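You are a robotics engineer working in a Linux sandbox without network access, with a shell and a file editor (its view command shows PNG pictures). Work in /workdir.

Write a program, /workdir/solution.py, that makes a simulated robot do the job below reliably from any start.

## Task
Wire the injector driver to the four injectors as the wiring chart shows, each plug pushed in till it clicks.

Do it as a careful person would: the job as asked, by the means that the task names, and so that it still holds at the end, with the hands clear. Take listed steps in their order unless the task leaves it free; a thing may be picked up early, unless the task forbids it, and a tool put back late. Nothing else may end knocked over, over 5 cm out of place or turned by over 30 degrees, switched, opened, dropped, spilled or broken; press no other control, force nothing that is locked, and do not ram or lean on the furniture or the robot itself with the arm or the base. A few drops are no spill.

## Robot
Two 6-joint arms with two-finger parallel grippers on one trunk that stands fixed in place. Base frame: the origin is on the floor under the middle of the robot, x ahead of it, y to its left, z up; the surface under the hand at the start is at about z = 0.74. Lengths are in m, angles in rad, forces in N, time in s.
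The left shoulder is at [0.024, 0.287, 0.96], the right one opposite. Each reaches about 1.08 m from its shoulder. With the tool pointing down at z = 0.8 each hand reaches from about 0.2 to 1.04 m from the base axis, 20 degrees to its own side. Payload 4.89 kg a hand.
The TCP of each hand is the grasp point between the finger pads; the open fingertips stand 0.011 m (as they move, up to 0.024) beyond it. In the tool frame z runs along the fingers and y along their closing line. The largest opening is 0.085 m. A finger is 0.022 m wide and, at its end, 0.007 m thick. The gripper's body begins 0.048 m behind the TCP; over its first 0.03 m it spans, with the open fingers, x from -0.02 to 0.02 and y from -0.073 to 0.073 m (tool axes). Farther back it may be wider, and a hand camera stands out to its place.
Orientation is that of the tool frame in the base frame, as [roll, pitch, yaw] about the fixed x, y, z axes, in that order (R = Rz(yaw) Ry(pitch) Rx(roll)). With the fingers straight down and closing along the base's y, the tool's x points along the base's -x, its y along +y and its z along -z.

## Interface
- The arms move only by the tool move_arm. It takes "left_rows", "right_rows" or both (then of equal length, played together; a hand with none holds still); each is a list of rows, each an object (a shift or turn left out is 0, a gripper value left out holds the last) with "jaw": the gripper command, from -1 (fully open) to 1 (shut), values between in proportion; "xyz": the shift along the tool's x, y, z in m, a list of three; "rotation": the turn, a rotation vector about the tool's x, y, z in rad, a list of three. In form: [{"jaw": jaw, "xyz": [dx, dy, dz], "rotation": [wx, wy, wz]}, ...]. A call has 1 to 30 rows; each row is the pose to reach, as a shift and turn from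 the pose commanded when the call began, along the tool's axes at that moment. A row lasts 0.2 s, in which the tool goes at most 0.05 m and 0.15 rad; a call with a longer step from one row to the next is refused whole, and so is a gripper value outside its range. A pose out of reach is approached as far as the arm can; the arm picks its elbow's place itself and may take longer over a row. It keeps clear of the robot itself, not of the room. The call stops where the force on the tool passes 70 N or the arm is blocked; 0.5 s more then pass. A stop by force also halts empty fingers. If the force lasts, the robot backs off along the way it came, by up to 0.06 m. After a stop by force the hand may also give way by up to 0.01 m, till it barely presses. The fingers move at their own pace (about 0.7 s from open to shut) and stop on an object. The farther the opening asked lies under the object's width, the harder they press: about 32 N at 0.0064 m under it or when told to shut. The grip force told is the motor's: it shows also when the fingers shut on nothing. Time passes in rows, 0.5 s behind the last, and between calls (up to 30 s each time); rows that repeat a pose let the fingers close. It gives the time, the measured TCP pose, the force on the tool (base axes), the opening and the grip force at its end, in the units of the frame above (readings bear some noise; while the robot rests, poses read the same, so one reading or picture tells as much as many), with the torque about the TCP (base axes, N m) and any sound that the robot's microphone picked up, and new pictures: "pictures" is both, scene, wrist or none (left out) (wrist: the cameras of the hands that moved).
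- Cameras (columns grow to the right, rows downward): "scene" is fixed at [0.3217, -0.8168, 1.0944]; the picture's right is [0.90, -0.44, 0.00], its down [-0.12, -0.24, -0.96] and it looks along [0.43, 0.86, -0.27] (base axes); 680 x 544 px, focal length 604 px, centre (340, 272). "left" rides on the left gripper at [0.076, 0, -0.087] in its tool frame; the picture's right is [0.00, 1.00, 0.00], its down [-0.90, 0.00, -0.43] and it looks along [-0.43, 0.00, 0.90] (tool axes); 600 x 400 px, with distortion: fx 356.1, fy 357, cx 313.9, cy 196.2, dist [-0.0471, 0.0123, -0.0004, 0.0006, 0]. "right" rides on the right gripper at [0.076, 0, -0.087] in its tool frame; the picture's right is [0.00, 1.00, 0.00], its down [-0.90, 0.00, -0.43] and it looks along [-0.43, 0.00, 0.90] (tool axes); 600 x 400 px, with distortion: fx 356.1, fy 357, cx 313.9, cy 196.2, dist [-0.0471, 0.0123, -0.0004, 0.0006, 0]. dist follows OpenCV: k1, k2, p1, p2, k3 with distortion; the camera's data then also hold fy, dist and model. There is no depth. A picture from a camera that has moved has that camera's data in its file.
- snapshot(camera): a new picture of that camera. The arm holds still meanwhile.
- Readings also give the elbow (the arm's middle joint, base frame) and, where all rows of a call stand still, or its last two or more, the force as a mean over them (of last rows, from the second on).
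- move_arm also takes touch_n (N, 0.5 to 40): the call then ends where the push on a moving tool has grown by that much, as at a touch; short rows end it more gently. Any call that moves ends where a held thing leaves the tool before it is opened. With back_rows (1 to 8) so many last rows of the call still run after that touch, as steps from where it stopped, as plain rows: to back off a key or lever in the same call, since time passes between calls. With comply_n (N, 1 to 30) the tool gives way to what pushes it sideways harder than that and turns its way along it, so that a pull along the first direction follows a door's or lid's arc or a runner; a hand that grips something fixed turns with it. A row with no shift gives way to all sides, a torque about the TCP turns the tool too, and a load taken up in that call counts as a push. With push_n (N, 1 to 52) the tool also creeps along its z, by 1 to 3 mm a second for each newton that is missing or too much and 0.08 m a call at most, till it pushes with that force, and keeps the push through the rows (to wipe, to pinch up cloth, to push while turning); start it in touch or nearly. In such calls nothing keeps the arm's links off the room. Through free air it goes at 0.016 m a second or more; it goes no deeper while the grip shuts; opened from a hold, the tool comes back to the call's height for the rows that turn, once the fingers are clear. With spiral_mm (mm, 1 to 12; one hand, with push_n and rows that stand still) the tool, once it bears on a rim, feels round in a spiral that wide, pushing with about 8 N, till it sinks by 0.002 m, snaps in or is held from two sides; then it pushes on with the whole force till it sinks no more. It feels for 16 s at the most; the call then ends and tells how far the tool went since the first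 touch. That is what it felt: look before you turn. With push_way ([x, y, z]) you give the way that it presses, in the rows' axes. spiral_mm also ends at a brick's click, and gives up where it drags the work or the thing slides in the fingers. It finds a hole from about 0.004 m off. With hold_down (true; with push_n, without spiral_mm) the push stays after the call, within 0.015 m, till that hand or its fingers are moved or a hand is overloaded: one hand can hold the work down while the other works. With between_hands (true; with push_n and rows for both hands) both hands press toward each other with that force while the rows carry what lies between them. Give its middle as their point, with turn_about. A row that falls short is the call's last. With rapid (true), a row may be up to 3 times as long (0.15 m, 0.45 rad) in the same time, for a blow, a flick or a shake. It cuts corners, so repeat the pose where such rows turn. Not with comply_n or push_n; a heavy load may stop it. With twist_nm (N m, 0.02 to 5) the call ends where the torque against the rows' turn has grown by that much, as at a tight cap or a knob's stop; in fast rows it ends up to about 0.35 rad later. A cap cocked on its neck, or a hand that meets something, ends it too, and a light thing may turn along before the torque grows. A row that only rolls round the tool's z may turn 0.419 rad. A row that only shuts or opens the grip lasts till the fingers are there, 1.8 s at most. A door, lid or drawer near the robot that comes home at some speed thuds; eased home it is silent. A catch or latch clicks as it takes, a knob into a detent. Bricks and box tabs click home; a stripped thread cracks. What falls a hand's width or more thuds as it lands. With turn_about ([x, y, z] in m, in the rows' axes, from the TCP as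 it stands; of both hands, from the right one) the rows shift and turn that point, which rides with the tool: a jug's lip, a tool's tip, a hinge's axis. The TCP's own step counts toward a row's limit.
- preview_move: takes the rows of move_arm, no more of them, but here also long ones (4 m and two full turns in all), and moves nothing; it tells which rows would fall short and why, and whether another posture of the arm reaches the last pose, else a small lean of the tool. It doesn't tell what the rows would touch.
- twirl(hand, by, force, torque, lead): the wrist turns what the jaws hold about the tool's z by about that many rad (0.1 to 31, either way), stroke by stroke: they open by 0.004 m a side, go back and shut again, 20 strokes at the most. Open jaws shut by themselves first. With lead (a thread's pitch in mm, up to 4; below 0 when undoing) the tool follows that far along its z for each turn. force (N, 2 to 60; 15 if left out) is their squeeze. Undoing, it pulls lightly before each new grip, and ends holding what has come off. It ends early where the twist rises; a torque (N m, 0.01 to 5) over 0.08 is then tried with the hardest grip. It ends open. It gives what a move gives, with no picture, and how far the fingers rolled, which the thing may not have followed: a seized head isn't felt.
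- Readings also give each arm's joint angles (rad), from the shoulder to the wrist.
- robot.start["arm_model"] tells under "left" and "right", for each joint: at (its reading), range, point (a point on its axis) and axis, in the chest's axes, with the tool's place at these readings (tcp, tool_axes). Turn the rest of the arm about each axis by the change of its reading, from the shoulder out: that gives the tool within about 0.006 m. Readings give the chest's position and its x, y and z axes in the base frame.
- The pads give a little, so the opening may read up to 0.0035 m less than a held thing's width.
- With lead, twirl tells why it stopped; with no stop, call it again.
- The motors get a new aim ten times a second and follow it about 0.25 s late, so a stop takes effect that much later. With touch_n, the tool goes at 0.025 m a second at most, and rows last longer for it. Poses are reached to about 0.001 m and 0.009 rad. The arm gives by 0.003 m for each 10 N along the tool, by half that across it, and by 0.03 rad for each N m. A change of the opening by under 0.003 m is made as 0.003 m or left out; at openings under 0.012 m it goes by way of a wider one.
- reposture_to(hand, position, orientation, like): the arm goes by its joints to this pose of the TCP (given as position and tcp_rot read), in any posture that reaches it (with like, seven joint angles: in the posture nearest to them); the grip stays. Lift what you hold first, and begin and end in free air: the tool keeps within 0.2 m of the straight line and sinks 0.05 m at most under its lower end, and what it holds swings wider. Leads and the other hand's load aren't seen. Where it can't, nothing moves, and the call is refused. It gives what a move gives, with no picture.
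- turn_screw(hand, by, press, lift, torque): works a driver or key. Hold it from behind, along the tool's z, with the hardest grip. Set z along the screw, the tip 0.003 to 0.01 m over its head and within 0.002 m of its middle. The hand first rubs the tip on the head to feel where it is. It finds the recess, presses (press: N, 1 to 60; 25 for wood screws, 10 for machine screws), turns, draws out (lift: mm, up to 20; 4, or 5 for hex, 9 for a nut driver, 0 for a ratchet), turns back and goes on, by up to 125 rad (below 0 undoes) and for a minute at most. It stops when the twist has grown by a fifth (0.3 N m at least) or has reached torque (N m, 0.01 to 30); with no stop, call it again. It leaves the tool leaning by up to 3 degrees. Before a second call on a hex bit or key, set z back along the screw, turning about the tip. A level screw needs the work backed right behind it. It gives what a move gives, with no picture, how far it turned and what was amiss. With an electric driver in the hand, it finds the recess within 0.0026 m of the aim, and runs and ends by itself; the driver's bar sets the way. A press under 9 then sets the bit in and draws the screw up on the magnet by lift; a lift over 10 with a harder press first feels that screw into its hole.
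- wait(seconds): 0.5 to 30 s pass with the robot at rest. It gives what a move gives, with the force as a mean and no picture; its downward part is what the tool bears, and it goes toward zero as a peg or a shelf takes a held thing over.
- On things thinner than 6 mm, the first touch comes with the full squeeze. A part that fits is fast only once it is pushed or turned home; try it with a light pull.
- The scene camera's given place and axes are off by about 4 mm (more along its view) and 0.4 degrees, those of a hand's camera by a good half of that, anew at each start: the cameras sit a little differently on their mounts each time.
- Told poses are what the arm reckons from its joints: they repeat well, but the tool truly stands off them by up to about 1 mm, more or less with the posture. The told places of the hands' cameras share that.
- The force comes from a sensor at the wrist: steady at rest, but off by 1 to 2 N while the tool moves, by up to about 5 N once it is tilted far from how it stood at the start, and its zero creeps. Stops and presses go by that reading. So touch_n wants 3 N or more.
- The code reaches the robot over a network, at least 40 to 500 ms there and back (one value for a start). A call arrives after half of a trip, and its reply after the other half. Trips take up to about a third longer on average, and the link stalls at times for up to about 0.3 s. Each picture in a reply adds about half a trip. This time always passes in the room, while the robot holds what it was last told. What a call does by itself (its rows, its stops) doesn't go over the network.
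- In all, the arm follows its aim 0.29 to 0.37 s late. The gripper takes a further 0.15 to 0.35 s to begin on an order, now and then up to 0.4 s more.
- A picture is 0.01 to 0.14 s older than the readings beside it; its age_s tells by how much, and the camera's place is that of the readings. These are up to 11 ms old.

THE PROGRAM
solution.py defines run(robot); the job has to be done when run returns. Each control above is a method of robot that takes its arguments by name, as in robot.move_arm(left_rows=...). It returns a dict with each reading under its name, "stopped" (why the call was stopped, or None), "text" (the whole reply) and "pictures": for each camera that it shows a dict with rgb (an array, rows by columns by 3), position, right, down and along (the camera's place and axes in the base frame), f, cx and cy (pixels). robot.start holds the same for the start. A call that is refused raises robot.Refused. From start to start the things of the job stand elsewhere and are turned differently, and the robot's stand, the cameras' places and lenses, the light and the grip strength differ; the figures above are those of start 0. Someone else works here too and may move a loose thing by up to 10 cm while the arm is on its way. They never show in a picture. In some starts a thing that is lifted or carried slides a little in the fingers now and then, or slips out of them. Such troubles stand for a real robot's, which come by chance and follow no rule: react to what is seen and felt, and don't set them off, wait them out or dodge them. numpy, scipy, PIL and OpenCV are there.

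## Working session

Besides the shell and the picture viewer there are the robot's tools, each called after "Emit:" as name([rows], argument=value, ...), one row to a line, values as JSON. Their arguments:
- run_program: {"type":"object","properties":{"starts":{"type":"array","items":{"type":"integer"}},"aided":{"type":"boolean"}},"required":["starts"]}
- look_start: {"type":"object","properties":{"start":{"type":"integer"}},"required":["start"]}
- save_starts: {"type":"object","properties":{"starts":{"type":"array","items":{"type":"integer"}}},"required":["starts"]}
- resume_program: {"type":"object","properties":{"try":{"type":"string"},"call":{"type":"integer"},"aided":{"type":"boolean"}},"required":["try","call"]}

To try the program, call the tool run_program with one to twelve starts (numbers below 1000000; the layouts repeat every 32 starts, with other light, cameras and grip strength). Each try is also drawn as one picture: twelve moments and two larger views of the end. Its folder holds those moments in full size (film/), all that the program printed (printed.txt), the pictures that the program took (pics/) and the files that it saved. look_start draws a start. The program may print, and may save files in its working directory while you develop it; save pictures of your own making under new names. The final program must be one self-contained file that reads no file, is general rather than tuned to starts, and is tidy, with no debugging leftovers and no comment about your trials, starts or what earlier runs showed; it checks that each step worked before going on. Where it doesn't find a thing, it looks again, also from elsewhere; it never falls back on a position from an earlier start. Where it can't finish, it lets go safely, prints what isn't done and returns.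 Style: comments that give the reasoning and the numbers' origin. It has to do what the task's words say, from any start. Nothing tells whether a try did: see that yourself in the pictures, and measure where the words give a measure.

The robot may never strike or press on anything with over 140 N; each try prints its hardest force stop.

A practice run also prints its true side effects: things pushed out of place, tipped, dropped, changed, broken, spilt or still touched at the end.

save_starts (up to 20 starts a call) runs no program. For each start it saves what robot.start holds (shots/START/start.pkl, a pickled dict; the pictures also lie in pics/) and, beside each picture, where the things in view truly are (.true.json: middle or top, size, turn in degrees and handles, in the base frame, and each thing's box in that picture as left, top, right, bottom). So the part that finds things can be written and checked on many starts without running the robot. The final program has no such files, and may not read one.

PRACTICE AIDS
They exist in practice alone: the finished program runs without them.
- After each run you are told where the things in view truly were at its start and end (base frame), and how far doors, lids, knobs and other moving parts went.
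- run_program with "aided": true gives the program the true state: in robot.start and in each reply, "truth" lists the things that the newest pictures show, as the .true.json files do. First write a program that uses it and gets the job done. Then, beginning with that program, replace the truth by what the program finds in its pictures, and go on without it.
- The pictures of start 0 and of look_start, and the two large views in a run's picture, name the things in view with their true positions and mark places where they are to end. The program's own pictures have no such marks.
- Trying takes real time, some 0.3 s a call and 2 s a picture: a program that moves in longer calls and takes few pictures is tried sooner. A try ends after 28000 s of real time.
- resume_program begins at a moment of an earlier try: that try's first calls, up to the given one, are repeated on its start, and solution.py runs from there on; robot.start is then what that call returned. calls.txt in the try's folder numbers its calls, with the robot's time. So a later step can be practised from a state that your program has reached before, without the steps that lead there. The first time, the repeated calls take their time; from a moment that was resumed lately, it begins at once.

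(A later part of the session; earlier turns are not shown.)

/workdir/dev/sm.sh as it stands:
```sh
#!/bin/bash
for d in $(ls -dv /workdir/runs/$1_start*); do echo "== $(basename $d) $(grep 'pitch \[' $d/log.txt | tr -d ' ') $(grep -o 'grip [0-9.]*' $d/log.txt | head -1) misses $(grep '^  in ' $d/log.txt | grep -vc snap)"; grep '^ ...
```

Emit:
run_program(starts=[1,2,3,4,5,6])

```text
start 1: the program ran to its end; ended at 391 s after 241 calls; force stops 0; side effects: none; picture: runs/013_start1/film.png
truly, at the start (base frame, m): red injector lead middle [0.766, 0.043, 0.743]; red round plug middle [0.796, 0.298, 0.748], turned -7.0 degrees; red square plug middle [0.734, -0.212, 0.748], turned 178.0 degrees; yellow injector lead middle [0.608, -0.054, 0.743]; yellow round plug middle [0.604, 0.204, 0.748], turned 1.0 degrees; yellow square plug middle [0.61, -0.311, 0.748], turned -179.0 degrees; green injector lead middle [0.761, -0.043, 0.745]; green round plug middle [0.727, 0.197, 0.748], turned -17.0 degrees; green square plug middle [0.819, -0.284, 0.748], turned 176.0 degrees; blue injector lead middle [0.807, -0.165, 0.743]; blue round plug middle [0.833, 0.092, 0.748], turned -6.0 degrees; blue square plug middle [0.781, -0.42, 0.748], turned 174.0 degrees
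truly, at the end (base frame, m): red injector lead middle [0.746, -0.006, 0.782]; red round plug middle [0.85, 0.151, 0.785], turned -87.0 degrees; red square plug middle [0.85, -0.129, 0.868], turned -91.0 degrees; yellow injector lead middle [0.752, -0.068, 0.801]; yellow round plug middle [0.851, 0.104, 0.785], turned -90.0 degrees; yellow square plug middle [0.85, -0.237, 0.868], turned -90.0 degrees; green injector lead middle [0.754, -0.123, 0.801]; green round plug middle [0.851, 0.056, 0.785], turned -90.0 degrees; green square plug middle [0.851, -0.291, 0.868], turned -91.0 degrees; blue injector lead middle [0.742, -0.07, 0.787]; blue round plug middle [0.851, 0.008, 0.785], turned -90.0 degrees; blue square plug middle [0.851, -0.183, 0.868], turned -90.0 degrees; wiring chart middle [1.112, -0.027, 0.873], turned -105.0 degrees
END 8 setbacks 0 drags 2 | cpu 16

start 2: the program ran to its end; ended at 322 s after 238 calls; force stops 0; side effects: none; picture: runs/013_start2/film.png
truly, at the start (base frame, m): red injector lead middle [0.662, 0.118, 0.743]; red round plug middle [0.647, 0.368, 0.748], turned -14.0 degrees; red square plug middle [0.678, -0.133, 0.748], turned 179.0 degrees; yellow injector lead middle [0.573, 0.128, 0.743]; yellow round plug middle [0.565, 0.385, 0.748], turned 2.0 degrees; yellow square plug middle [0.581, -0.129, 0.748], turned -178.0 degrees; green injector lead middle [0.749, -0.011, 0.743]; green round plug middle [0.765, 0.246, 0.748], turned -3.0 degrees; green square plug middle [0.734, -0.268, 0.748], turned 177.0 degrees; blue injector lead middle [0.668, 0.049, 0.744]; blue round plug middle [0.702, 0.302, 0.748], turned -15.0 degrees; blue square plug middle [0.668, -0.207, 0.748], turned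 -179.0 degrees
truly, at the end (base frame, m): red injector lead middle [0.694, 0.109, 0.787]; red round plug middle [0.8, 0.252, 0.785], turned -90.0 degrees; red square plug middle [0.8, -0.029, 0.868], turned -90.0 degrees; yellow injector lead middle [0.71, 0.033, 0.795]; yellow round plug middle [0.8, 0.204, 0.785], turned -90.0 degrees; yellow square plug middle [0.8, -0.136, 0.869], turned -93.0 degrees; green injector lead middle [0.749, -0.011, 0.743]; green round plug middle [0.765, 0.246, 0.748], turned -3.0 degrees; green square plug middle [0.734, -0.268, 0.748], turned 177.0 degrees; blue injector lead middle [0.68, 0.007, 0.787]; blue round plug middle [0.801, 0.108, 0.785], turned -90.0 degrees; blue square plug middle [0.801, -0.083, 0.868], turned -90.0 degrees
GAVE UP stuck green | cpu 17

start 3: the program ran to its end; ended at 327 s after 235 calls; force stops 0; side effects: none; picture: runs/013_start3/film.png
truly, at the start (base frame, m): red injector lead middle [0.745, -0.144, 0.743]; red round plug middle [0.755, 0.113, 0.748], turned -2.0 degrees; red square plug middle [0.734, -0.401, 0.748], turned 178.0 degrees; yellow injector lead middle [0.659, -0.272, 0.743]; yellow round plug middle [0.648, -0.015, 0.748], turned 3.0 degrees; yellow square plug middle [0.673, -0.529, 0.748], turned -177.0 degrees; green injector lead middle [0.827, -0.125, 0.743]; green round plug middle [0.851, 0.131, 0.748], turned -5.0 degrees; green square plug middle [0.803, -0.381, 0.748], turned 175.0 degrees; blue injector lead middle [0.684, -0.053, 0.743]; blue round plug middle [0.691, 0.205, 0.748], turned -3.0 degrees; blue square plug middle [0.7, -0.308, 0.748], turned -170.0 degrees
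truly, at the end (base frame, m): red injector lead middle [0.748, -0.092, 0.782]; red round plug middle [0.851, 0.052, 0.785], turned -90.0 degrees; red square plug middle [0.851, -0.229, 0.868], turned -90.0 degrees; yellow injector lead middle [0.754, -0.167, 0.797]; yellow round plug middle [0.851, 0.004, 0.785], turned -89.0 degrees; yellow square plug middle [0.85, -0.337, 0.868], turned -91.0 degrees; green injector lead middle [0.755, -0.223, 0.799]; green round plug middle [0.851, -0.044, 0.785], turned -90.0 degrees; green square plug middle [0.851, -0.391, 0.868], turned -91.0 degrees; blue injector lead middle [0.729, -0.193, 0.79]; blue round plug middle [0.851, -0.092, 0.785], turned -90.0 degrees; blue square plug middle [0.85, -0.283, 0.868], turned -90.0 degrees; wiring chart middle [1.101, -0.245, 0.873], turned -101.0 degrees
END 8 setbacks 0 drags 1 | cpu 13

start 4: the program ran to its end; ended at 378 s after 257 calls; force stops 0; side effects: none; picture: runs/013_start4/film.png
truly, at the start (base frame, m): red injector lead middle [0.799, -0.079, 0.743]; red round plug middle [0.793, 0.179, 0.748], turned 2.0 degrees; red square plug middle [0.805, -0.335, 0.748], turned -179.0 degrees; yellow injector lead middle [0.677, -0.248, 0.743]; yellow round plug middle [0.623, 0.004, 0.748], turned 12.0 degrees; yellow square plug middle [0.729, -0.499, 0.748], turned -169.0 degrees; green injector lead middle [0.762, -0.156, 0.743]; green round plug middle [0.702, 0.089, 0.748], turned 29.0 degrees; green square plug middle [0.761, -0.411, 0.748], turned 177.0 degrees; blue injector lead middle [0.692, -0.202, 0.744]; blue round plug middle [0.691, 0.054, 0.748], turned 6.0 degrees; blue square plug middle [0.664, -0.456, 0.748], turned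 177.0 degrees
truly, at the end (base frame, m): red injector lead middle [0.748, -0.091, 0.783]; red round plug middle [0.851, 0.052, 0.785], turned -90.0 degrees; red square plug middle [0.851, -0.229, 0.868], turned -90.0 degrees; yellow injector lead middle [0.753, -0.168, 0.801]; yellow round plug middle [0.851, 0.004, 0.785], turned -90.0 degrees; yellow square plug middle [0.85, -0.337, 0.868], turned -90.0 degrees; green injector lead middle [0.755, -0.223, 0.801]; green round plug middle [0.851, -0.044, 0.785], turned -90.0 degrees; green square plug middle [0.851, -0.391, 0.868], turned -91.0 degrees; blue injector lead middle [0.731, -0.194, 0.786]; blue round plug middle [0.851, -0.092, 0.785], turned -90.0 degrees; blue square plug middle [0.85, -0.283, 0.868], turned -90.0 degrees; wiring chart middle [1.073, -0.233, 0.873], turned -101.0 degrees
END 8 setbacks 1 drags 1 | cpu 16

start 5: the program ran to its end; ended at 399 s after 306 calls; force stops 0; side effects: none; picture: runs/013_start5/film.png
truly, at the start (base frame, m): red injector lead middle [0.826, -0.266, 0.743]; red round plug middle [0.827, -0.012, 0.748], turned -9.0 degrees; red square plug middle [0.823, -0.52, 0.748], turned 176.0 degrees; yellow injector lead middle [0.692, -0.25, 0.744]; yellow round plug middle [0.645, 0.003, 0.748], turned 15.0 degrees; yellow square plug middle [0.722, -0.505, 0.748], turned -174.0 degrees; green injector lead middle [0.84, -0.104, 0.744]; green round plug middle [0.852, 0.153, 0.748], turned -4.0 degrees; green square plug middle [0.815, -0.358, 0.748], turned 175.0 degrees; blue injector lead middle [0.667, -0.164, 0.743]; blue round plug middle [0.663, 0.093, 0.748], turned 1.0 degrees; blue square plug middle [0.671, -0.421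, 0.748], turned -179.0 degrees
truly, at the end (base frame, m): red injector lead middle [0.747, -0.091, 0.782]; red round plug middle [0.851, 0.052, 0.784], turned -89.0 degrees; red square plug middle [0.851, -0.229, 0.868], turned -90.0 degrees; yellow injector lead middle [0.754, -0.167, 0.796]; yellow round plug middle [0.851, 0.004, 0.785], turned -89.0 degrees; yellow square plug middle [0.85, -0.337, 0.868], turned -91.0 degrees; green injector lead middle [0.757, -0.224, 0.794]; green round plug middle [0.851, -0.044, 0.785], turned -90.0 degrees; green square plug middle [0.849, -0.391, 0.868], turned -91.0 degrees; blue injector lead middle [0.73, -0.192, 0.788]; blue round plug middle [0.851, -0.092, 0.785], turned -90.0 degrees; blue square plug middle [0.85, -0.283, 0.868], turned -90.0 degrees; wiring chart middle [1.124, -0.2, 0.873], turned -84.0 degrees
END 8 setbacks 0 drags 6 | cpu 22

start 6: the program ran to its end; ended at 356 s after 274 calls; force stops 0; side effects: none; picture: runs/013_start6/film.png
truly, at the start (base frame, m): red injector lead middle [0.65, -0.089, 0.743]; red round plug middle [0.612, 0.166, 0.748], turned 8.0 degrees; red square plug middle [0.688, -0.343, 0.748], turned -172.0 degrees; yellow injector lead middle [0.669, 0.057, 0.743]; yellow round plug middle [0.626, 0.31, 0.748], turned 12.0 degrees; yellow square plug middle [0.719, -0.194, 0.748], turned -165.0 degrees; green injector lead middle [0.722, -0.076, 0.744]; green round plug middle [0.667, 0.172, 0.748], turned 9.0 degrees; green square plug middle [0.764, -0.324, 0.748], turned -178.0 degrees; blue injector lead middle [0.575, 0.027, 0.743]; blue round plug middle [0.537, 0.282, 0.748], turned 8.0 degrees; blue square plug middle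 [0.613, -0.227, 0.748], turned -172.0 degrees; yellow inlet cap middle [0.683, 0.565, 0.749], turned -90.0 degrees; brass restrictor middle [0.758, 0.589, 0.757], turned -90.0 degrees; copper seal ring middle [0.802, 0.589, 0.764], turned -90.0 degrees; red outlet cap middle [0.683, 0.62, 0.752], turned -90.0 degrees
truly, at the end (base frame, m): red injector lead middle [0.646, 0.058, 0.784]; red round plug middle [0.751, 0.202, 0.785], turned -89.0 degrees; red square plug middle [0.75, -0.079, 0.868], turned -90.0 degrees; yellow injector lead middle [0.657, -0.018, 0.794]; yellow round plug middle [0.751, 0.154, 0.785], turned -89.0 degrees; yellow square plug middle [0.751, -0.187, 0.868], turned -91.0 degrees; green injector lead middle [0.659, -0.074, 0.794]; green round plug middle [0.751, 0.106, 0.785], turned -90.0 degrees; green square plug middle [0.75, -0.241, 0.868], turned -91.0 degrees; blue injector lead middle [0.63, -0.043, 0.787]; blue round plug middle [0.751, 0.058, 0.785], turned -90.0 degrees; blue square plug middle [0.75, -0.133, 0.867], turned -90.0 degrees; wiring chart middle [0.978, -0.05, 0.873], turned -99.0 degrees
END 8 setbacks 1 drags 3 | cpu 19
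```

```bash
cd /workdir; dev/sm.sh 013
```

```text
== 013_start1 pitch[0,0,0,0,0,0,0,0] grip 30.1 misses 0
drag green square yaw 90 pitch 10 [ -45. -216.] to [-110. -230.]
drag blue round yaw -90 pitch 10 [-29. 162.] to [-180. 155.]
END 8 setbacks 0 drags 2
== 013_start2 pitch[0,0,0,0,0,0,0,0] grip 22.4 misses 0
drag green round yaw -90 pitch 40 [-50. 216.] to [-80. 260.]
SETBACK the fingers didn't close on the plug alone
drag green round yaw -90 pitch 40 [-50. 216.] to [-80. 260.]
SETBACK the fingers didn't close on the plug alone
drag green round yaw -90 pitch 40 [-50. 216.] to [-80. 260.]
SETBACK the fingers didn't close on the plug alone
drag green round yaw -90 pitch 40 [-50. 216.] to [-80. 260.]
SETBACK the fingers didn't close on the plug alone
NOGRIP green round
NOGRIP green round
GAVE UP stuck green
== 013_start3 pitch[0,0,0,0,0,5,0,10] grip 42.7 misses 0
 #16 t23 look_from !! left hand out of reach, approached as far as the arm can: row 5 (row 5: joint 3 at its end (1 is at the shou
 #65 t94 look_from !! left hand out of reach, approached as far as the arm can: row 3 (row 3: joint 3 at its end (1 is at the shou
drag green square yaw 90 pitch 10 [ -62. -213.] to [ -80. -200.]
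 #83 t120 look_from !! left hand out of reach, approached as far as the arm can: row 3 (row 3: joint 3 at its end (1 is at the sho
 #130 t190 look_from !! left hand out of reach, approached as far as the arm can: row 3 (row 3: joint 3 at its end (1 is at the sh
 #178 t259 look_from !! left hand out of reach, approached as far as the arm can: row 3 (row 3: joint 3 at its end (1 is at the sh
END 8 setbacks 0 drags 1
== 013_start4 pitch[0,0,0,0,0,5,0,10] grip 38.6 misses 0
 #16 t24 look_from !! left hand out of reach, approached as far as the arm can: row 5 (row 5: joint 3 at its end (1 is at the shou
drag red square yaw 90 pitch 10 [ -59. -168.] to [-140. -125.]
 #31 t52 look_from !! left hand out of reach, approached as far as the arm can: row 5 (row 5: joint 3 at its end (1 is at the shou
 #80 t127 look_from !! left hand out of reach, approached as far as the arm can: row 3 (row 3: joint 3 at its end (1 is at the sho
 #96 t149 bring !! heard: thud stopped in row 5 (left hand): the held thing left the tool; the commanded pose is now the measured 
SETBACK the round plug isn't properly in the fingers
 #106 t170 look_from !! left hand out of reach, approached as far as the arm can: row 3 (row 3: joint 3 at its end (1 is at the sh
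 #153 t240 look_from !! left hand out of reach, approached as far as the arm can: row 3 (row 3: joint 3 at its end (1 is at the sh
 #200 t311 look_from !! left hand out of reach, approached as far as the arm can: row 3 (row 3: joint 3 at its end (1 is at the sh
END 8 setbacks 1 drags 1
== 013_start5 pitch[0,0,0,0,0,5,0,10] grip 30.9 misses 0
 #16 t19 look_from !! left hand out of reach, approached as far as the arm can: row 5 (row 5: joint 3 at its end (1 is at the shou
drag green square yaw 90 pitch 10 [ -48. -189.] to [ -80. -185.]
 #31 t41 look_from !! left hand out of reach, approached as far as the arm can: row 5 (row 5: joint 3 at its end (1 is at the shou
drag yellow round yaw -90 pitch 10 [-219. 174.] to [-240. 170.]
 #46 t63 look_from !! left hand out of reach, approached as far as the arm can: row 5 (row 5: joint 3 at its end (1 is at the shou
drag green square yaw 90 pitch 10 [ -79. -186.] to [-110. -215.]
 #61 t86 look_from !! left hand out of reach, approached as far as the arm can: row 5 (row 5: joint 3 at its end (1 is at the shou
drag red round yaw -90 pitch 10 [-38. 158.] to [-130. 170.]
 #76 t112 look_from !! left hand out of reach, approached as far as the arm can: row 5 (row 5: joint 3 at its end (1 is at the sho
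drag green round yaw -90 pitch 10 [-14. 290.] to [-80. 290.]
 #91 t135 look_from !! left hand out of reach, approached as far as the arm can: row 5 (row 5: joint 3 at its end (1 is at the sho
 #137 t194 look_from !! left hand out of reach, approached as far as the arm can: row 3 (row 3: joint 3 at its end (1 is at the sh
== 013_start6 pitch[0,0,0,0,0,0,0,0] grip 24.1 misses 0
drag green square yaw 90 pitch 10 [ 0. -306.] to [-120. -320.]
drag yellow square yaw 90 pitch 10 [ -90. -175.] to [-200. -200.]
 #103 t142 reach !! stopped in row 1 (right hand): the force on the tool changed by as much as was asked; the commanded pose now l
SETBACK something is in the fingers' way
drag yellow square yaw 90 pitch 10 [-200. -201.] to [-220. -200.]
END 8 setbacks 1 drags 3
```

```bash
cd /workdir; ls; wc -l src/*.py hooks.py; cat build.sh hooks.py; cat src/a_base.py src/b_sockets.py
```

```text
__pycache__
build.sh
dev
pics
runs
shots
solution.py
src
start0
v
  223 src/a_base.py
  108 src/b_sockets.py
   88 src/c_chart.py
  145 src/d_plugs.py
   76 src/e_site.py
   85 src/f_layout.py
   34 src/hooks.py
   78 src/m_motion.py
  435 src/n_work.py
 1272 total
#!/bin/bash
cd /workdir/src && cat [a-r]_*.py $1 hooks.py > ../solution.py && python -m py_compile ../solution.py
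"""Wire the injector driver to the four injectors as the wiring chart shows.

Both hand cameras are first calibrated on their own fingers. They then find the two rows of
sockets and read the chart. Lead by lead, the left hand takes the round plug and the right hand
the square one; each plug is lined up with its socket by sight, pushed in till it clicks and
tried with a light pull. A last look checks all eight plugs.

Lengths are in m, angles in rad, forces in N. Sizes of the parts were measured in calibrated
close-up pictures; those of the robot come from its description.
"""
import itertools
from dataclasses import dataclass, replace
from functools import cache, cached_property

import cv2
import numpy as np
from scipy import ndimage
from scipy.optimize import least_squares
from scipy.spatial import cKDTree
from scipy.spatial.transform import Rotation

# ---------------------------------------------------------------- geometry

X, Y, Z = np.eye(3)
DEG = np.pi / 180
HANDS = ("left", "right")
BENCH_GUESS = 0.74          # from the robot's description; the sockets' height refines it


def turn(vector):
    return Rotation.from_rotvec(vector).as_matrix()


def unit(v):
    return v / np.maximum(np.linalg.norm(v, axis=-1, keepdims=True), 1e-12)


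def wrap(angle):
    return (angle + np.pi) % (2 * np.pi) - np.pi


class Pose:
    """A rigid frame: origin p and axes R (columns)."""

    def __init__(self, p=(0, 0, 0), R=np.eye(3)):
        self.p, self.R = np.array(p, float), np.array(R, float)

    def __call__(self, points):
        return np.asarray(points) @ self.R.T + self.p

    def __mul__(self, other):
        return Pose(self(other.p), self.R @ other.R)

    def local(self, points):
        return (np.asarray(points) - self.p) @ self.R

    def inverse(self):
        return Pose(-self.p @ self.R, self.R.T)

    def moved(self, shift):
        return Pose(self.p + shift, self.R)

    def nudged(self, step):
        """Shifted by step[:3] and turned by step[3:], both in its own axes."""
        return self * Pose(step[:3], turn(step[3:]))

    def step_to(self, other):
        return np.r_[self.local(other.p), Rotation.from_matrix(self.R.T @ other.R).as_rotvec()]

    @property
    def heading(self):
        return np.arctan2(self.R[1, 0], self.R[0, 0])


def level(p, heading):
    return Pose(p, turn(heading * Z))


def tool_axes(heading=0.0, pitch=0.0, roll=0.0):
    """Fingers down and the camera looking along heading; pitch swings the fingertips ahead,
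    roll swings them to the left."""
    return turn(heading * Z) @ turn(roll * X) @ turn(-pitch * Y) @ np.diag([-1.0, 1.0, -1.0])


# ---------------------------------------------------------------- cameras

# A hand camera's place and axes (right, down, along) in its tool frame, as described.
NOMINAL_MOUNT = Pose([0.0758, 0, -0.087], Rotation.from_euler("xyz", [-0.445, 0, np.pi / 2]).as_matrix())


def camera_at(place, heading=0.0, pitch=0.0):
    """The tool pose that puts its camera at this place."""
    axes = tool_axes(heading, pitch)
    return Pose(np.asarray(place) - axes @ NOMINAL_MOUNT.p, axes)


def sample(image, pixels):
    return ndimage.map_coordinates(image, [pixels[..., 1], pixels[..., 0]], order=1, mode="nearest")


def peak_offset(before, at, after):
    """Where the parabola through three equally spaced values peaks."""
    return np.clip(0.5 * (before - after) / np.minimum(before - 2 * at + after, -1e-9), -1, 1)


# Hue (degrees) at which each lead's colour fades in, is full, still full, and has faded out. The
# bench (205) and the driver's housing (200) lie just short of the blue lead (218).
HUES = {"red": (-25, -15, 14, 24), "yellow": (26, 35, 62, 75),
        "green": (105, 120, 160, 172), "blue": (206, 213, 240, 255)}
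COLOURS = tuple(HUES)
BENCH_COLOUR = np.array([0.86, 1.0, 1.09])      # red : green : blue where grey things look grey


class View:
    """A picture with the pose of the camera that took it."""

    def __init__(self, picture, camera, white=(1, 1, 1)):
        self.picture, self.camera, self.white = picture, camera, white
        self.rgb = np.asarray(picture["rgb"], np.float32) / np.float32(white)
        self.grey = self.rgb.mean(2)
        self.K = np.array([[picture["f"], 0, picture["cx"]],
                           [0, picture.get("fy", picture["f"]), picture["cy"]], [0, 0, 1]])
        self.dist = np.array(picture.get("dist", np.zeros(5)), float)

    @cached_property
    def value(self):
        return self.rgb.max(2)

    @cached_property
    def tint(self):
        """For each lead, how much of its colour each pixel has."""
        hue = cv2.cvtColor(cv2.GaussianBlur(self.rgb, (0, 0), 0.6), cv2.COLOR_RGB2HSV)[..., 0]
        chroma = self.value - self.rgb.min(2)
        return {colour: np.float32(chroma * np.interp((hue + 60) % 360 - 60, band, [0, 1, 1, 0]))
                for colour, band in HUES.items()}

    @cached_property
    def mask(self):
        """The leads are 60 to 80 % saturated, in a glare 30 %; the bench 20 %."""
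        return {colour: np.float32(tint > 0.25 * self.value + 9) for colour, tint in self.tint.items()}

    def shows(self, points, margin=0):
        pixels = self.project(points)
        return ((pixels > margin) & (pixels < np.subtract(self.grey.shape[::-1], margin + 1))).all(-1)

    def project(self, points, camera=None):
        q = (camera or self.camera).local(points)
        depth = np.maximum(q[..., 2], 1e-4)
        x, y = np.clip(q[..., 0] / depth, -3, 3), np.clip(q[..., 1] / depth, -3, 3)
        k1, k2, p1, p2, k3 = self.dist
        r = x * x + y * y
        gain = 1 + r * (k1 + r * (k2 + r * k3))
        u = x * gain + 2 * p1 * x * y + p2 * (r + 2 * x * x)
        v = y * gain + p1 * (r + 2 * y * y) + 2 * p2 * x * y
        return np.stack([u * self.K[0, 0] + self.K[0, 2], v * self.K[1, 1] + self.K[1, 2]], -1)

    def rays(self, pixels):
        q = cv2.undistortPoints(np.array(pixels, float).reshape(-1, 1, 2), self.K, self.dist)[:, 0]
        return np.c_[q, np.ones(len(q))] @ self.camera.R.T

    def on_plane(self, pixels, point, normal=Z):
        rays = self.rays(pixels)
        return self.camera.p + rays * ((point - self.camera.p) @ normal / (rays @ normal))[:, None]

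    def resample(self, image, points):
        """The image's values at a grid of points in space; 0 outside the picture."""
        pixels = self.project(points).astype(np.float32)
        return cv2.remap(image, pixels[..., 0], pixels[..., 1], cv2.INTER_LINEAR)


def find_edges(image, pixels, normals, reach):
    """The steepest rise of the image along each normal: its pixel and its slope."""
    steps = np.arange(-reach - 1, reach + 1.01, 0.25)
    profile = sample(image, pixels[:, None] + steps[:, None] * normals[:, None])
    slope = 4 * ndimage.gaussian_filter1d(profile, 3, axis=1, order=1, mode="nearest")
    i, k = np.arange(len(pixels)), slope[:, 4:-4].argmax(1) + 4
    offset = steps[k] + 0.25 * peak_offset(slope[i, k - 1], slope[i, k], slope[i, k + 1])
    return pixels + offset[:, None] * normals, slope[i, k]


def finger_outline(opening):
    """Points on the outline of the open finger pads (tool frame), the edges' directions and
    their outer sides. A pad is 22 x 37.3 x 6.5 mm, with rounded corners at its tip."""
    y = opening / 2
    edges = [([-0.011, y, -0.024], [-0.011, y, 0.004], 14, -X),
             ([-0.007, y, 0.0104], [0.007, y, 0.0104], 8, Z),
             ([0.00914, y + 0.001, 0.0095], [0.00914, y + 0.0055, 0.0095], 6, X),
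             ([0.011, y + 0.00645, -0.003], [0.011, y + 0.00645, 0.005], 4, Y),
             ([-0.011, y + 0.0008, -0.0269], [-0.011, y + 0.0024, -0.0269], 3, -Z)]
    rows = [np.array([point, np.subtract(b, a), outside]) * [1, side, 1]
            for side in (-1, 1) for a, b, count, outside in edges for point in np.linspace(a, b, count)]
    return np.array(rows).transpose(1, 0, 2)


def calibrate_mount(picture, opening):
    """The camera's true pose in the tool frame, from where it sees the open fingers, and the
    share of their outline that agrees. Mounts are off by some 2.5 mm and 0.25 degrees."""
    view = View(picture, NOMINAL_MOUNT)
    bright = cv2.GaussianBlur(view.value, (0, 0), 0.7)
    points, along, outside = finger_outline(opening)
    pixels = view.project(points)
    normals = unit((view.project(points + 0.01 * along) - pixels)[:, ::-1] * [1, -1])
    normals *= np.sign(((view.project(points + 0.001 * outside) - pixels) * normals).sum(1))[:, None]

    shifts = np.mgrid[-32:33, -32:33].reshape(2, -1).T[:, None]
    contrast = np.log((sample(bright, pixels + shifts + 2 * normals) + 10)
                      / (sample(bright, pixels + shifts - 2 * normals) + 10)).clip(-0.3, 0.7)
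    found, weight, step = pixels.copy(), np.ones(len(pixels)), np.zeros(6)
    for finger in (points[:, 1] < 0, points[:, 1] > 0):
        found[finger] += shifts[contrast[:, finger].mean(1).argmax(), 0]

    def miss(step):
        return ((view.project(points, NOMINAL_MOUNT.nudged(step)) - found) * normals).sum(1)

    spread = np.repeat([0.0025, 0.004], 3)
    for loss, reach in (("soft_l1", 4), ("soft_l1", 2), ("cauchy", 2)):
        step = least_squares(lambda s: np.r_[miss(s) * weight / 0.25, s / spread], step,
                             x_scale=0.001, loss=loss, f_scale=1.5).x
        found, slope = find_edges(bright, view.project(points, NOMINAL_MOUNT.nudged(step)), normals, reach)
        weight = slope > 10
    return NOMINAL_MOUNT.nudged(step), np.mean(weight & (abs(miss(step)) < 0.5))


# ---------------------------------------------------------------- sockets

@dataclass(frozen=True)
class Kind:
    """One end of a lead, and the row of sockets that takes it."""
    name: str
    hand: str
    labels: str         # printed by the sockets, from the robot's left to its right
    pitch: float        # from socket to socket
    height: float       # of the sockets over the bench
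    width: float        # of the plug's body


ROUND = Kind("round", "left", "ABCD", 0.048, 0.045, 0.016)
SQUARE = Kind("square", "right", "1234", 0.054, 0.128, 0.018)
KINDS = (SQUARE, ROUND)


def socket_poses(kind, row):
    """The four sockets of a row. Like the row's, their x points into the face."""
    return [row.moved(row.R[:, 1] * kind.pitch * (1.5 - i)) for i in range(4)]


def face_grid(half, step):
    ticks = np.arange(-round(half / step), round(half / step) + 1) * step
    return ticks[None, :, None] * Y + ticks[:, None, None] * Z


def socket_pattern(kind, grid):
    """How a socket looks: a dark 9.5 mm hole in a grey panel, or a black 13.4 x 8 mm slot with
    a darker lip in a light 22 x 18 mm plate on a black head."""
    y, z = abs(grid[..., 1]), abs(grid[..., 2])

    def inside(distance):
        return np.clip(0.5 - distance / 0.0008, 0, 1)

    if kind is ROUND:
        return np.float32(1 - inside(np.hypot(y, z) - 0.00475))
    return np.float32(inside(np.maximum(y - 0.011, z - 0.009))
                      - 0.3 * inside(np.maximum(y - 0.0077, z - 0.005))
                      - 0.8 * inside(np.maximum(y - 0.0067, z - 0.004)))


def match_socket(view, kind, socket, reach=0.004, half=0.009):
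    """The pixel of the socket expected at this pose, and how well it matches (up to 1)."""
    step = 0.0004
    pattern = socket_pattern(kind, face_grid(half, step))
    patch = view.resample(view.grey, socket(face_grid(half + reach, step)))
    score = cv2.matchTemplate(patch, pattern, cv2.TM_CCOEFF_NORMED)
    i, j = np.add(np.unravel_index(score[1:-1, 1:-1].argmax(), score[1:-1, 1:-1].shape), 1)
    middle = len(score) // 2
    y, z = j - middle + peak_offset(*score[i, j - 1:j + 2]), i - middle + peak_offset(*score[i - 1:i + 2, j])
    return view.project(socket([0, y * step, z * step])), float(score[i, j])


def find_row(view, kind):
    """A first pose for a row: four dark spots like its sockets, in line at its height and pitch."""
    log = np.log(view.grey + 15)
    spots = []
    for size in (1.5, 2.5, 4.0):
        dark = cv2.GaussianBlur(log, (0, 0), 1.6 * size) - cv2.GaussianBlur(log, (0, 0), size)
        spots.append(np.argwhere((dark == ndimage.maximum_filter(dark, 7)) & (dark > 0.04))[:, ::-1])
    spots = np.vstack(spots)
    if len(spots) < 4:
        return None
    plane = (BENCH_GUESS + kind.height) * Z
    places, scores = [], []
    for place in view.on_plane(spots, plane):
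        if 0.08 < view.camera.local(place)[2] < 0.7 and place[0] - view.camera.p[0] > 0.05:
            pixel, score = match_socket(view, kind, level(place, 0), reach=0.002, half=0.012)
            if score > 0.6:
                places.append(view.on_plane(pixel, plane)[0])
                scores.append(score)
    places, scores = np.array(places), np.array(scores)
    best, best_score = None, 0.7
    for first, last in itertools.permutations(places, 2):
        span = first - last
        stretch = abs(np.linalg.norm(span) / (3 * kind.pitch) - 1)
        if stretch > 0.05 or unit(span)[1] < 0.8:
            continue
        near = np.linalg.norm(np.linspace(first, last, 4)[:, None] - places, axis=2) < 0.003
        score = (near * scores).max(1).mean() - stretch
        if near.any(1).all() and score > best_score:
            best, best_score = level((first + last) / 2, np.arctan2(-span[0], span[1])), score
    return best


def refine_row(views, kind, row):
    """The row's pose from several close views, or None if they don't bear it out."""
    for _ in range(2):
        seen = []
        for view in views:
            for i, socket in enumerate(socket_poses(kind, row)):
                pixel, score = match_socket(view, kind, socket, reach=0.008)
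                if score > 0.8:
                    seen.append((view, i, pixel))
        if len(seen) < 6 or len({i for _, i, _ in seen}) < 4:
            return None

        def miss(x):
            sockets = socket_poses(kind, level(x[:3], x[3]))
            return np.concatenate([view.project(sockets[i].p) - pixel for view, i, pixel in seen])

        x = least_squares(miss, np.r_[row.p, row.heading], x_scale=0.001, loss="soft_l1").x
        row = level(x[:3], x[3])
    return row if np.median(abs(miss(x))) < 2 else None

wc: hooks.py: No such file or directory
cat: hooks.py: No such file or directory
```

```bash
cd /workdir; cat src/c_chart.py src/d_plugs.py
```

```text
# ---------------------------------------------------------------- the chart

def arc(x, y, rx, ry, start, end):
    angles = np.linspace(start, end, 12) * DEG
    return list(zip(x + rx * np.cos(angles), y - ry * np.sin(angles)))


# The labels as pen strokes in a unit square (x to the right, y down).
STROKES = {
    "A": [[(0, 1), (0.5, 0), (1, 1)], [(0.17, 0.7), (0.83, 0.7)]],
    "B": [[(0, 0.48), (0, 0)] + arc(0.55, 0.24, 0.37, 0.24, 90, -90),
          arc(0.6, 0.74, 0.4, 0.26, 90, -90) + [(0, 1), (0, 0.48), (0.6, 0.48)]],
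    "C": [arc(0.55, 0.5, 0.55, 0.5, 35, 325)],
    "D": [[(0, 1), (0, 0)] + arc(0.4, 0.5, 0.6, 0.5, 90, -90) + [(0, 1)]],
    "1": [[(0.05, 0.2), (0.52, 0), (0.52, 1)], [(0, 1), (1, 1)]],
    "2": [arc(0.5, 0.26, 0.48, 0.26, 165, -35) + [(0.15, 0.78), (0, 1), (1, 1)]],
    "3": [arc(0.48, 0.24, 0.46, 0.24, 160, -95), arc(0.5, 0.74, 0.5, 0.26, 95, -165)],
    "4": [[(0.76, 1), (0.76, 0), (0.62, 0), (0, 0.74), (1, 0.74)]],
}


def squared(ink):
    """Ink cropped and stretched to a standard square, with zero mean and unit length."""
    x, y, width, height = cv2.boundingRect(np.uint8(ink > 0.5))
    small = cv2.resize(np.float32(ink[y:y + height, x:x + width]), (24, 24), interpolation=cv2.INTER_AREA)
    small = cv2.GaussianBlur(small, (0, 0), 1.2).ravel()
    return unit(small - small.mean())


def drawn(label):
    lines = [np.int32(np.array(stroke) * [55, 80] + 12) for stroke in STROKES[label]]
    return squared(cv2.polylines(np.zeros((104, 80), np.uint8), lines, False, 1, 15))


def find_bar(view, colour):
    """The two ends of the longest straight bar of this colour on white card."""
    best, best_length = None, 50
    for contour in cv2.findContours(np.uint8(view.mask[colour]), cv2.RETR_EXTERNAL, cv2.CHAIN_APPROX_NONE)[0]:
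        middle, (length, width), angle = cv2.minAreaRect(contour)
        if length < width:
            length, width, angle = width, length, angle + 90
        if length < best_length or not 9 * width < length or cv2.contourArea(contour) < 0.6 * length * width:
            continue
        way = np.array([np.cos(angle * DEG), np.sin(angle * DEG)])
        line = middle + np.linspace(-0.5, 0.5, 21)[:, None] * length * way
        beside = np.vstack([line + side * (width / 2 + 3) * way[::-1] * [1, -1] for side in (-1, 1)])
        card = np.array([np.percentile(sample(view.rgb[..., k], beside), 70) for k in range(3)])
        if card.min() > 0.8 * card.max() and card[2] < 1.14 * card[0]:
            best, best_length = line[[0, -1]], length
    return best


def read_chart(view):
    """For each lead's colour the index of its socket in either row, or None if that isn't clear.
    Each line of the chart is a letter, a coloured bar and a digit."""
    bars = {colour: find_bar(view, colour) for colour in COLOURS}
    if any(bar is None for bar in bars.values()):
        return None
    for colour, bar in bars.items():        # the reader's left end first
        first, second = view.rays(bar)
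        bars[colour] = bar if np.cross(first, second)[2] < 0 else bar[::-1]
    order = sorted(COLOURS, key=lambda colour: -unit(view.rays(bars[colour].mean(0)))[0, 2])
    # Straightened, a bar is 4.4 times as long as the lines are apart.
    ends = np.float32([(x, 60 + 60 * line) for line in range(4) for x in (80, 344)])
    straighten = cv2.findHomography(np.vstack([bars[colour] for colour in order]), ends)[0]
    if straighten is None:
        return None
    sheet = cv2.warpPerspective(view.grey, straighten, (424, 300), flags=cv2.INTER_CUBIC)
    wiring = {colour: {} for colour in COLOURS}
    for kind, column in ((ROUND, 55), (SQUARE, 369)):
        scores = []
        for line in range(4):
            cell = sheet[60 * line + 30:60 * line + 91, column - 30:column + 31]
            marks, count = ndimage.label(cell < np.percentile(cell, [3, 80]).mean())
            central = np.bincount(marks[19:42, 19:42].ravel(), minlength=count + 2)[1:]
            if central.max() < 30:
                return None
            glyph = squared(marks == central.argmax() + 1)
            scores.append([glyph @ drawn(label) for label in kind.labels])
        ranked = sorted((sum(scores[line][i] for line, i in enumerate(choice)), choice)
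                        for choice in itertools.permutations(range(4)))
        if ranked[-1][0] < 4 * 0.6 or ranked[-1][0] - ranked[-2][0] < 0.15:
            return None
        for colour, i in zip(order, ranked[-1][1]):
            wiring[colour][kind] = i
    return wiring


# ---------------------------------------------------------------- plugs

# A plug's frame has its origin in the middle of the coloured body, x toward the nose and, on the
# square plug, z toward the metal latch, which has to be on top in the socket.
BODY = 0.013        # half the body's length
NOSE = 0.010
BOOT = 0.0123
PLUG_RADIUS = 0.008
LEAD_RADIUS = 0.0023


def ring(x, radius):
    angles = np.linspace(0, 2 * np.pi, 24, endpoint=False)
    return np.c_[np.full(24, x), radius * np.cos(angles), radius * np.sin(angles)]


def grid(xs, ys, zs):
    return np.array(list(itertools.product(xs, ys, zs)), float)


def rounded_box(half, radius):
    corner = np.subtract(half, radius) + radius * unit(grid(*[[0, 1]] * 3)[1:])
    return np.vstack([corner * signs for signs in grid(*[[-1, 1]] * 3)])


BODY_SHAPE = {ROUND: np.vstack([ring(-BODY, 0.0071), ring(-0.0116, 0.008), ring(0.0116, 0.008), ring(BODY, 0.0071)]),
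              SQUARE: rounded_box([BODY, 0.009, 0.008], 0.0018)}
BOOT_SHAPE = np.vstack([ring(-BODY, 0.00475), ring(-BODY - BOOT, 0.0029)])


@dataclass(eq=False)
class Plug:
    colour: str
    kind: Kind
    pose: Pose
    quality: float      # share of its outline that the picture bore out
    misfit: float       # mean distance of the outline from the picture's edges, in pixels
    view: View

    @property
    def end(self):
        return self.colour, self.kind

    @property
    def box(self):
        return self.pose, [-0.024, -0.008, -0.008], [0.022, 0.008, 0.008]


def outline(view, shape, pose):
    """Points of a convex shape on its outline in the picture, their pixels and outward normals."""
    pixels = view.project(pose(shape))
    hull = cv2.convexHull(np.float32(pixels), returnPoints=False)[:, 0]
    hull = np.r_[hull, hull[0]]
    sides = np.diff(pixels[hull], axis=0)
    run_up = np.r_[0, np.cumsum(np.linalg.norm(sides, axis=1))]
    at = np.interp(np.arange(0.1, run_up[-1], 1.5), run_up, np.arange(len(hull)))
    k, share = at.astype(int), at[:, None] % 1
    points = shape[hull[k]] * (1 - share) + shape[hull[k + 1]] * share
    return points, view.project(pose(points)), unit(sides[k, ::-1] * [1, -1])


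def clear_of(pixels, rim):
    return np.array([cv2.pointPolygonTest(np.float32(rim), (u, v), True) < -2 for u, v in pixels])


def fit_plug(view, colour, kind, pose, spread, reaches=(4, 3, 2), expected=None):
    """Fit the outlines of the coloured body and of the black boot to the picture, starting from
    pose. spread tells how far the plug may be from the expected pose (shifts, then turns)."""
    expected = expected or pose
    for reach in reaches:
        body, boot = outline(view, BODY_SHAPE[kind], pose), outline(view, BOOT_SHAPE, pose)
        from_behind = pose.local(view.camera.p)[0] < -0.03
        parts = []
        for (points, pixels, normals), image, seen in (
                (body, -view.tint[colour], clear_of(body[1], boot[1])),
                (boot, view.value, clear_of(boot[1], body[1]) | from_behind)):
            found, slope = find_edges(image, pixels, normals, reach)
            weight = (slope > 5) & view.shows(pose(points), 3)
            parts.append([array[seen] for array in (points, normals, found, weight)])
        points, normals, found, weight = (np.concatenate(arrays) for arrays in zip(*parts))

        def miss(step):
            return ((view.project(expected.nudged(step)(points)) - found) * normals).sum(1)

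        def residuals(step):
            # Neighbouring edge points err together, so each counts for little; far ones hardly.
            m = miss(step)
            return np.r_[weight * m / np.sqrt(1 + (2 * m / reach) ** 2), step / spread]

        step = least_squares(residuals, expected.step_to(pose), x_scale=spread, max_nfev=12).x
        pose = expected.nudged(step)
    distance = np.where(weight, abs(miss(step)), 2).clip(0, 2)
    return Plug(colour, kind, pose, np.mean(distance < 1), distance.mean(), view)


def latch_seen(plug, quarter_turns=0):
    """Whether the latch shows, as a patch without the plug's colour, on that face of the plug;
    None if the face is turned away."""
    view, face = plug.view, plug.pose.nudged([0, 0, 0, quarter_turns * np.pi / 2, 0, 0])
    if unit(face.local(view.camera.p))[2] < 0.4:
        return None
    tint = view.tint[plug.colour]
    patch = sample(tint, view.project(face(grid([0.004, 0.006, 0.008], [-0.001, 0, 0.001], [0.0088]))))
    plain = sample(tint, view.project(face(grid([-0.009, -0.006, -0.003], [-0.004, 0, 0.004], [0.008]))))
    return np.percentile(patch, 75) < 0.5 * np.percentile(plain, 75)


LYING = np.array([0.005, 0.005, 0.0006, 0.02, 0.03, 0.3])       # spread of a plug that lies on the bench


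def find_plugs(view, colour, bench):
    """The plugs of this colour on the bench, best first; each is fitted as either kind."""
    mask = view.mask[colour]
    holes, _ = ndimage.label(mask == 0)
    solid = np.uint8((mask > 0) | (np.bincount(holes.ravel())[holes] < 500))        # fill the latch in
    thickness = cv2.distanceTransform(solid, cv2.DIST_L2, 5)
    pixels = np.argwhere((thickness > 2.9) & (ndimage.maximum_filter(thickness, 81) < 34))[:, ::-1]
    if not len(pixels):
        return []
    places = view.on_plane(pixels, (bench + PLUG_RADIUS) * Z)
    radius = thickness[pixels[:, 1], pixels[:, 0]] * view.camera.local(places)[:, 2] / view.K[0, 0]
    places = places[(radius > 0.004) & (radius < 0.015)]
    places = places[np.unique(np.round(places[:, :2] / 0.003), axis=0, return_index=True)[1]][:600]
    if not len(places):
        return []

    # What a plug shows: a body of its colour with none beside it, a black boot, and its lead.
    black = np.float32(view.value < 0.6 * np.percentile(view.value, 60)) * (1 - mask)
    probes = [(mask, grid([-0.011, -0.004, 0.004, 0.011], [-0.0055, 0.0055], [0.003])),
              (black, grid([-0.023, -0.0205, -0.018], [-0.001, 0.001], [0.001])),
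              (1 - mask, np.vstack([grid([-0.01, 0, 0.01], [-0.016, 0.016], [0]), grid([0.023], [-0.005, 0, 0.005], [0])])),
              (cv2.dilate(mask, np.ones((3, 3))), grid([-0.034, -0.031], [0], [0]))]
    headings = np.arange(0, 360, 10) * DEG
    turns = Rotation.from_rotvec(headings[:, None] * Z).as_matrix()
    score = np.prod([0.15 + 0.85 * sample(image, view.project(
        places[:, None, None] + np.einsum("hij,pj->hpi", turns, points))).mean(2) for image, points in probes], 0)
    plugs = []
    while score.max() > 0.3 and len(plugs) < 4:
        i, k = np.unravel_index(score.argmax(), score.shape)
        score[np.linalg.norm(places - places[i], axis=1) < 0.018] = 0
        plugs.append({kind: fit_plug(view, colour, kind, level(places[i], headings[k]), LYING) for kind in KINDS})
    plugs = [fits for fits in plugs if max(plug.quality for plug in fits.values()) > 0.55]
    return sorted(plugs, key=lambda fits: min(plug.misfit for plug in fits.values()))
```

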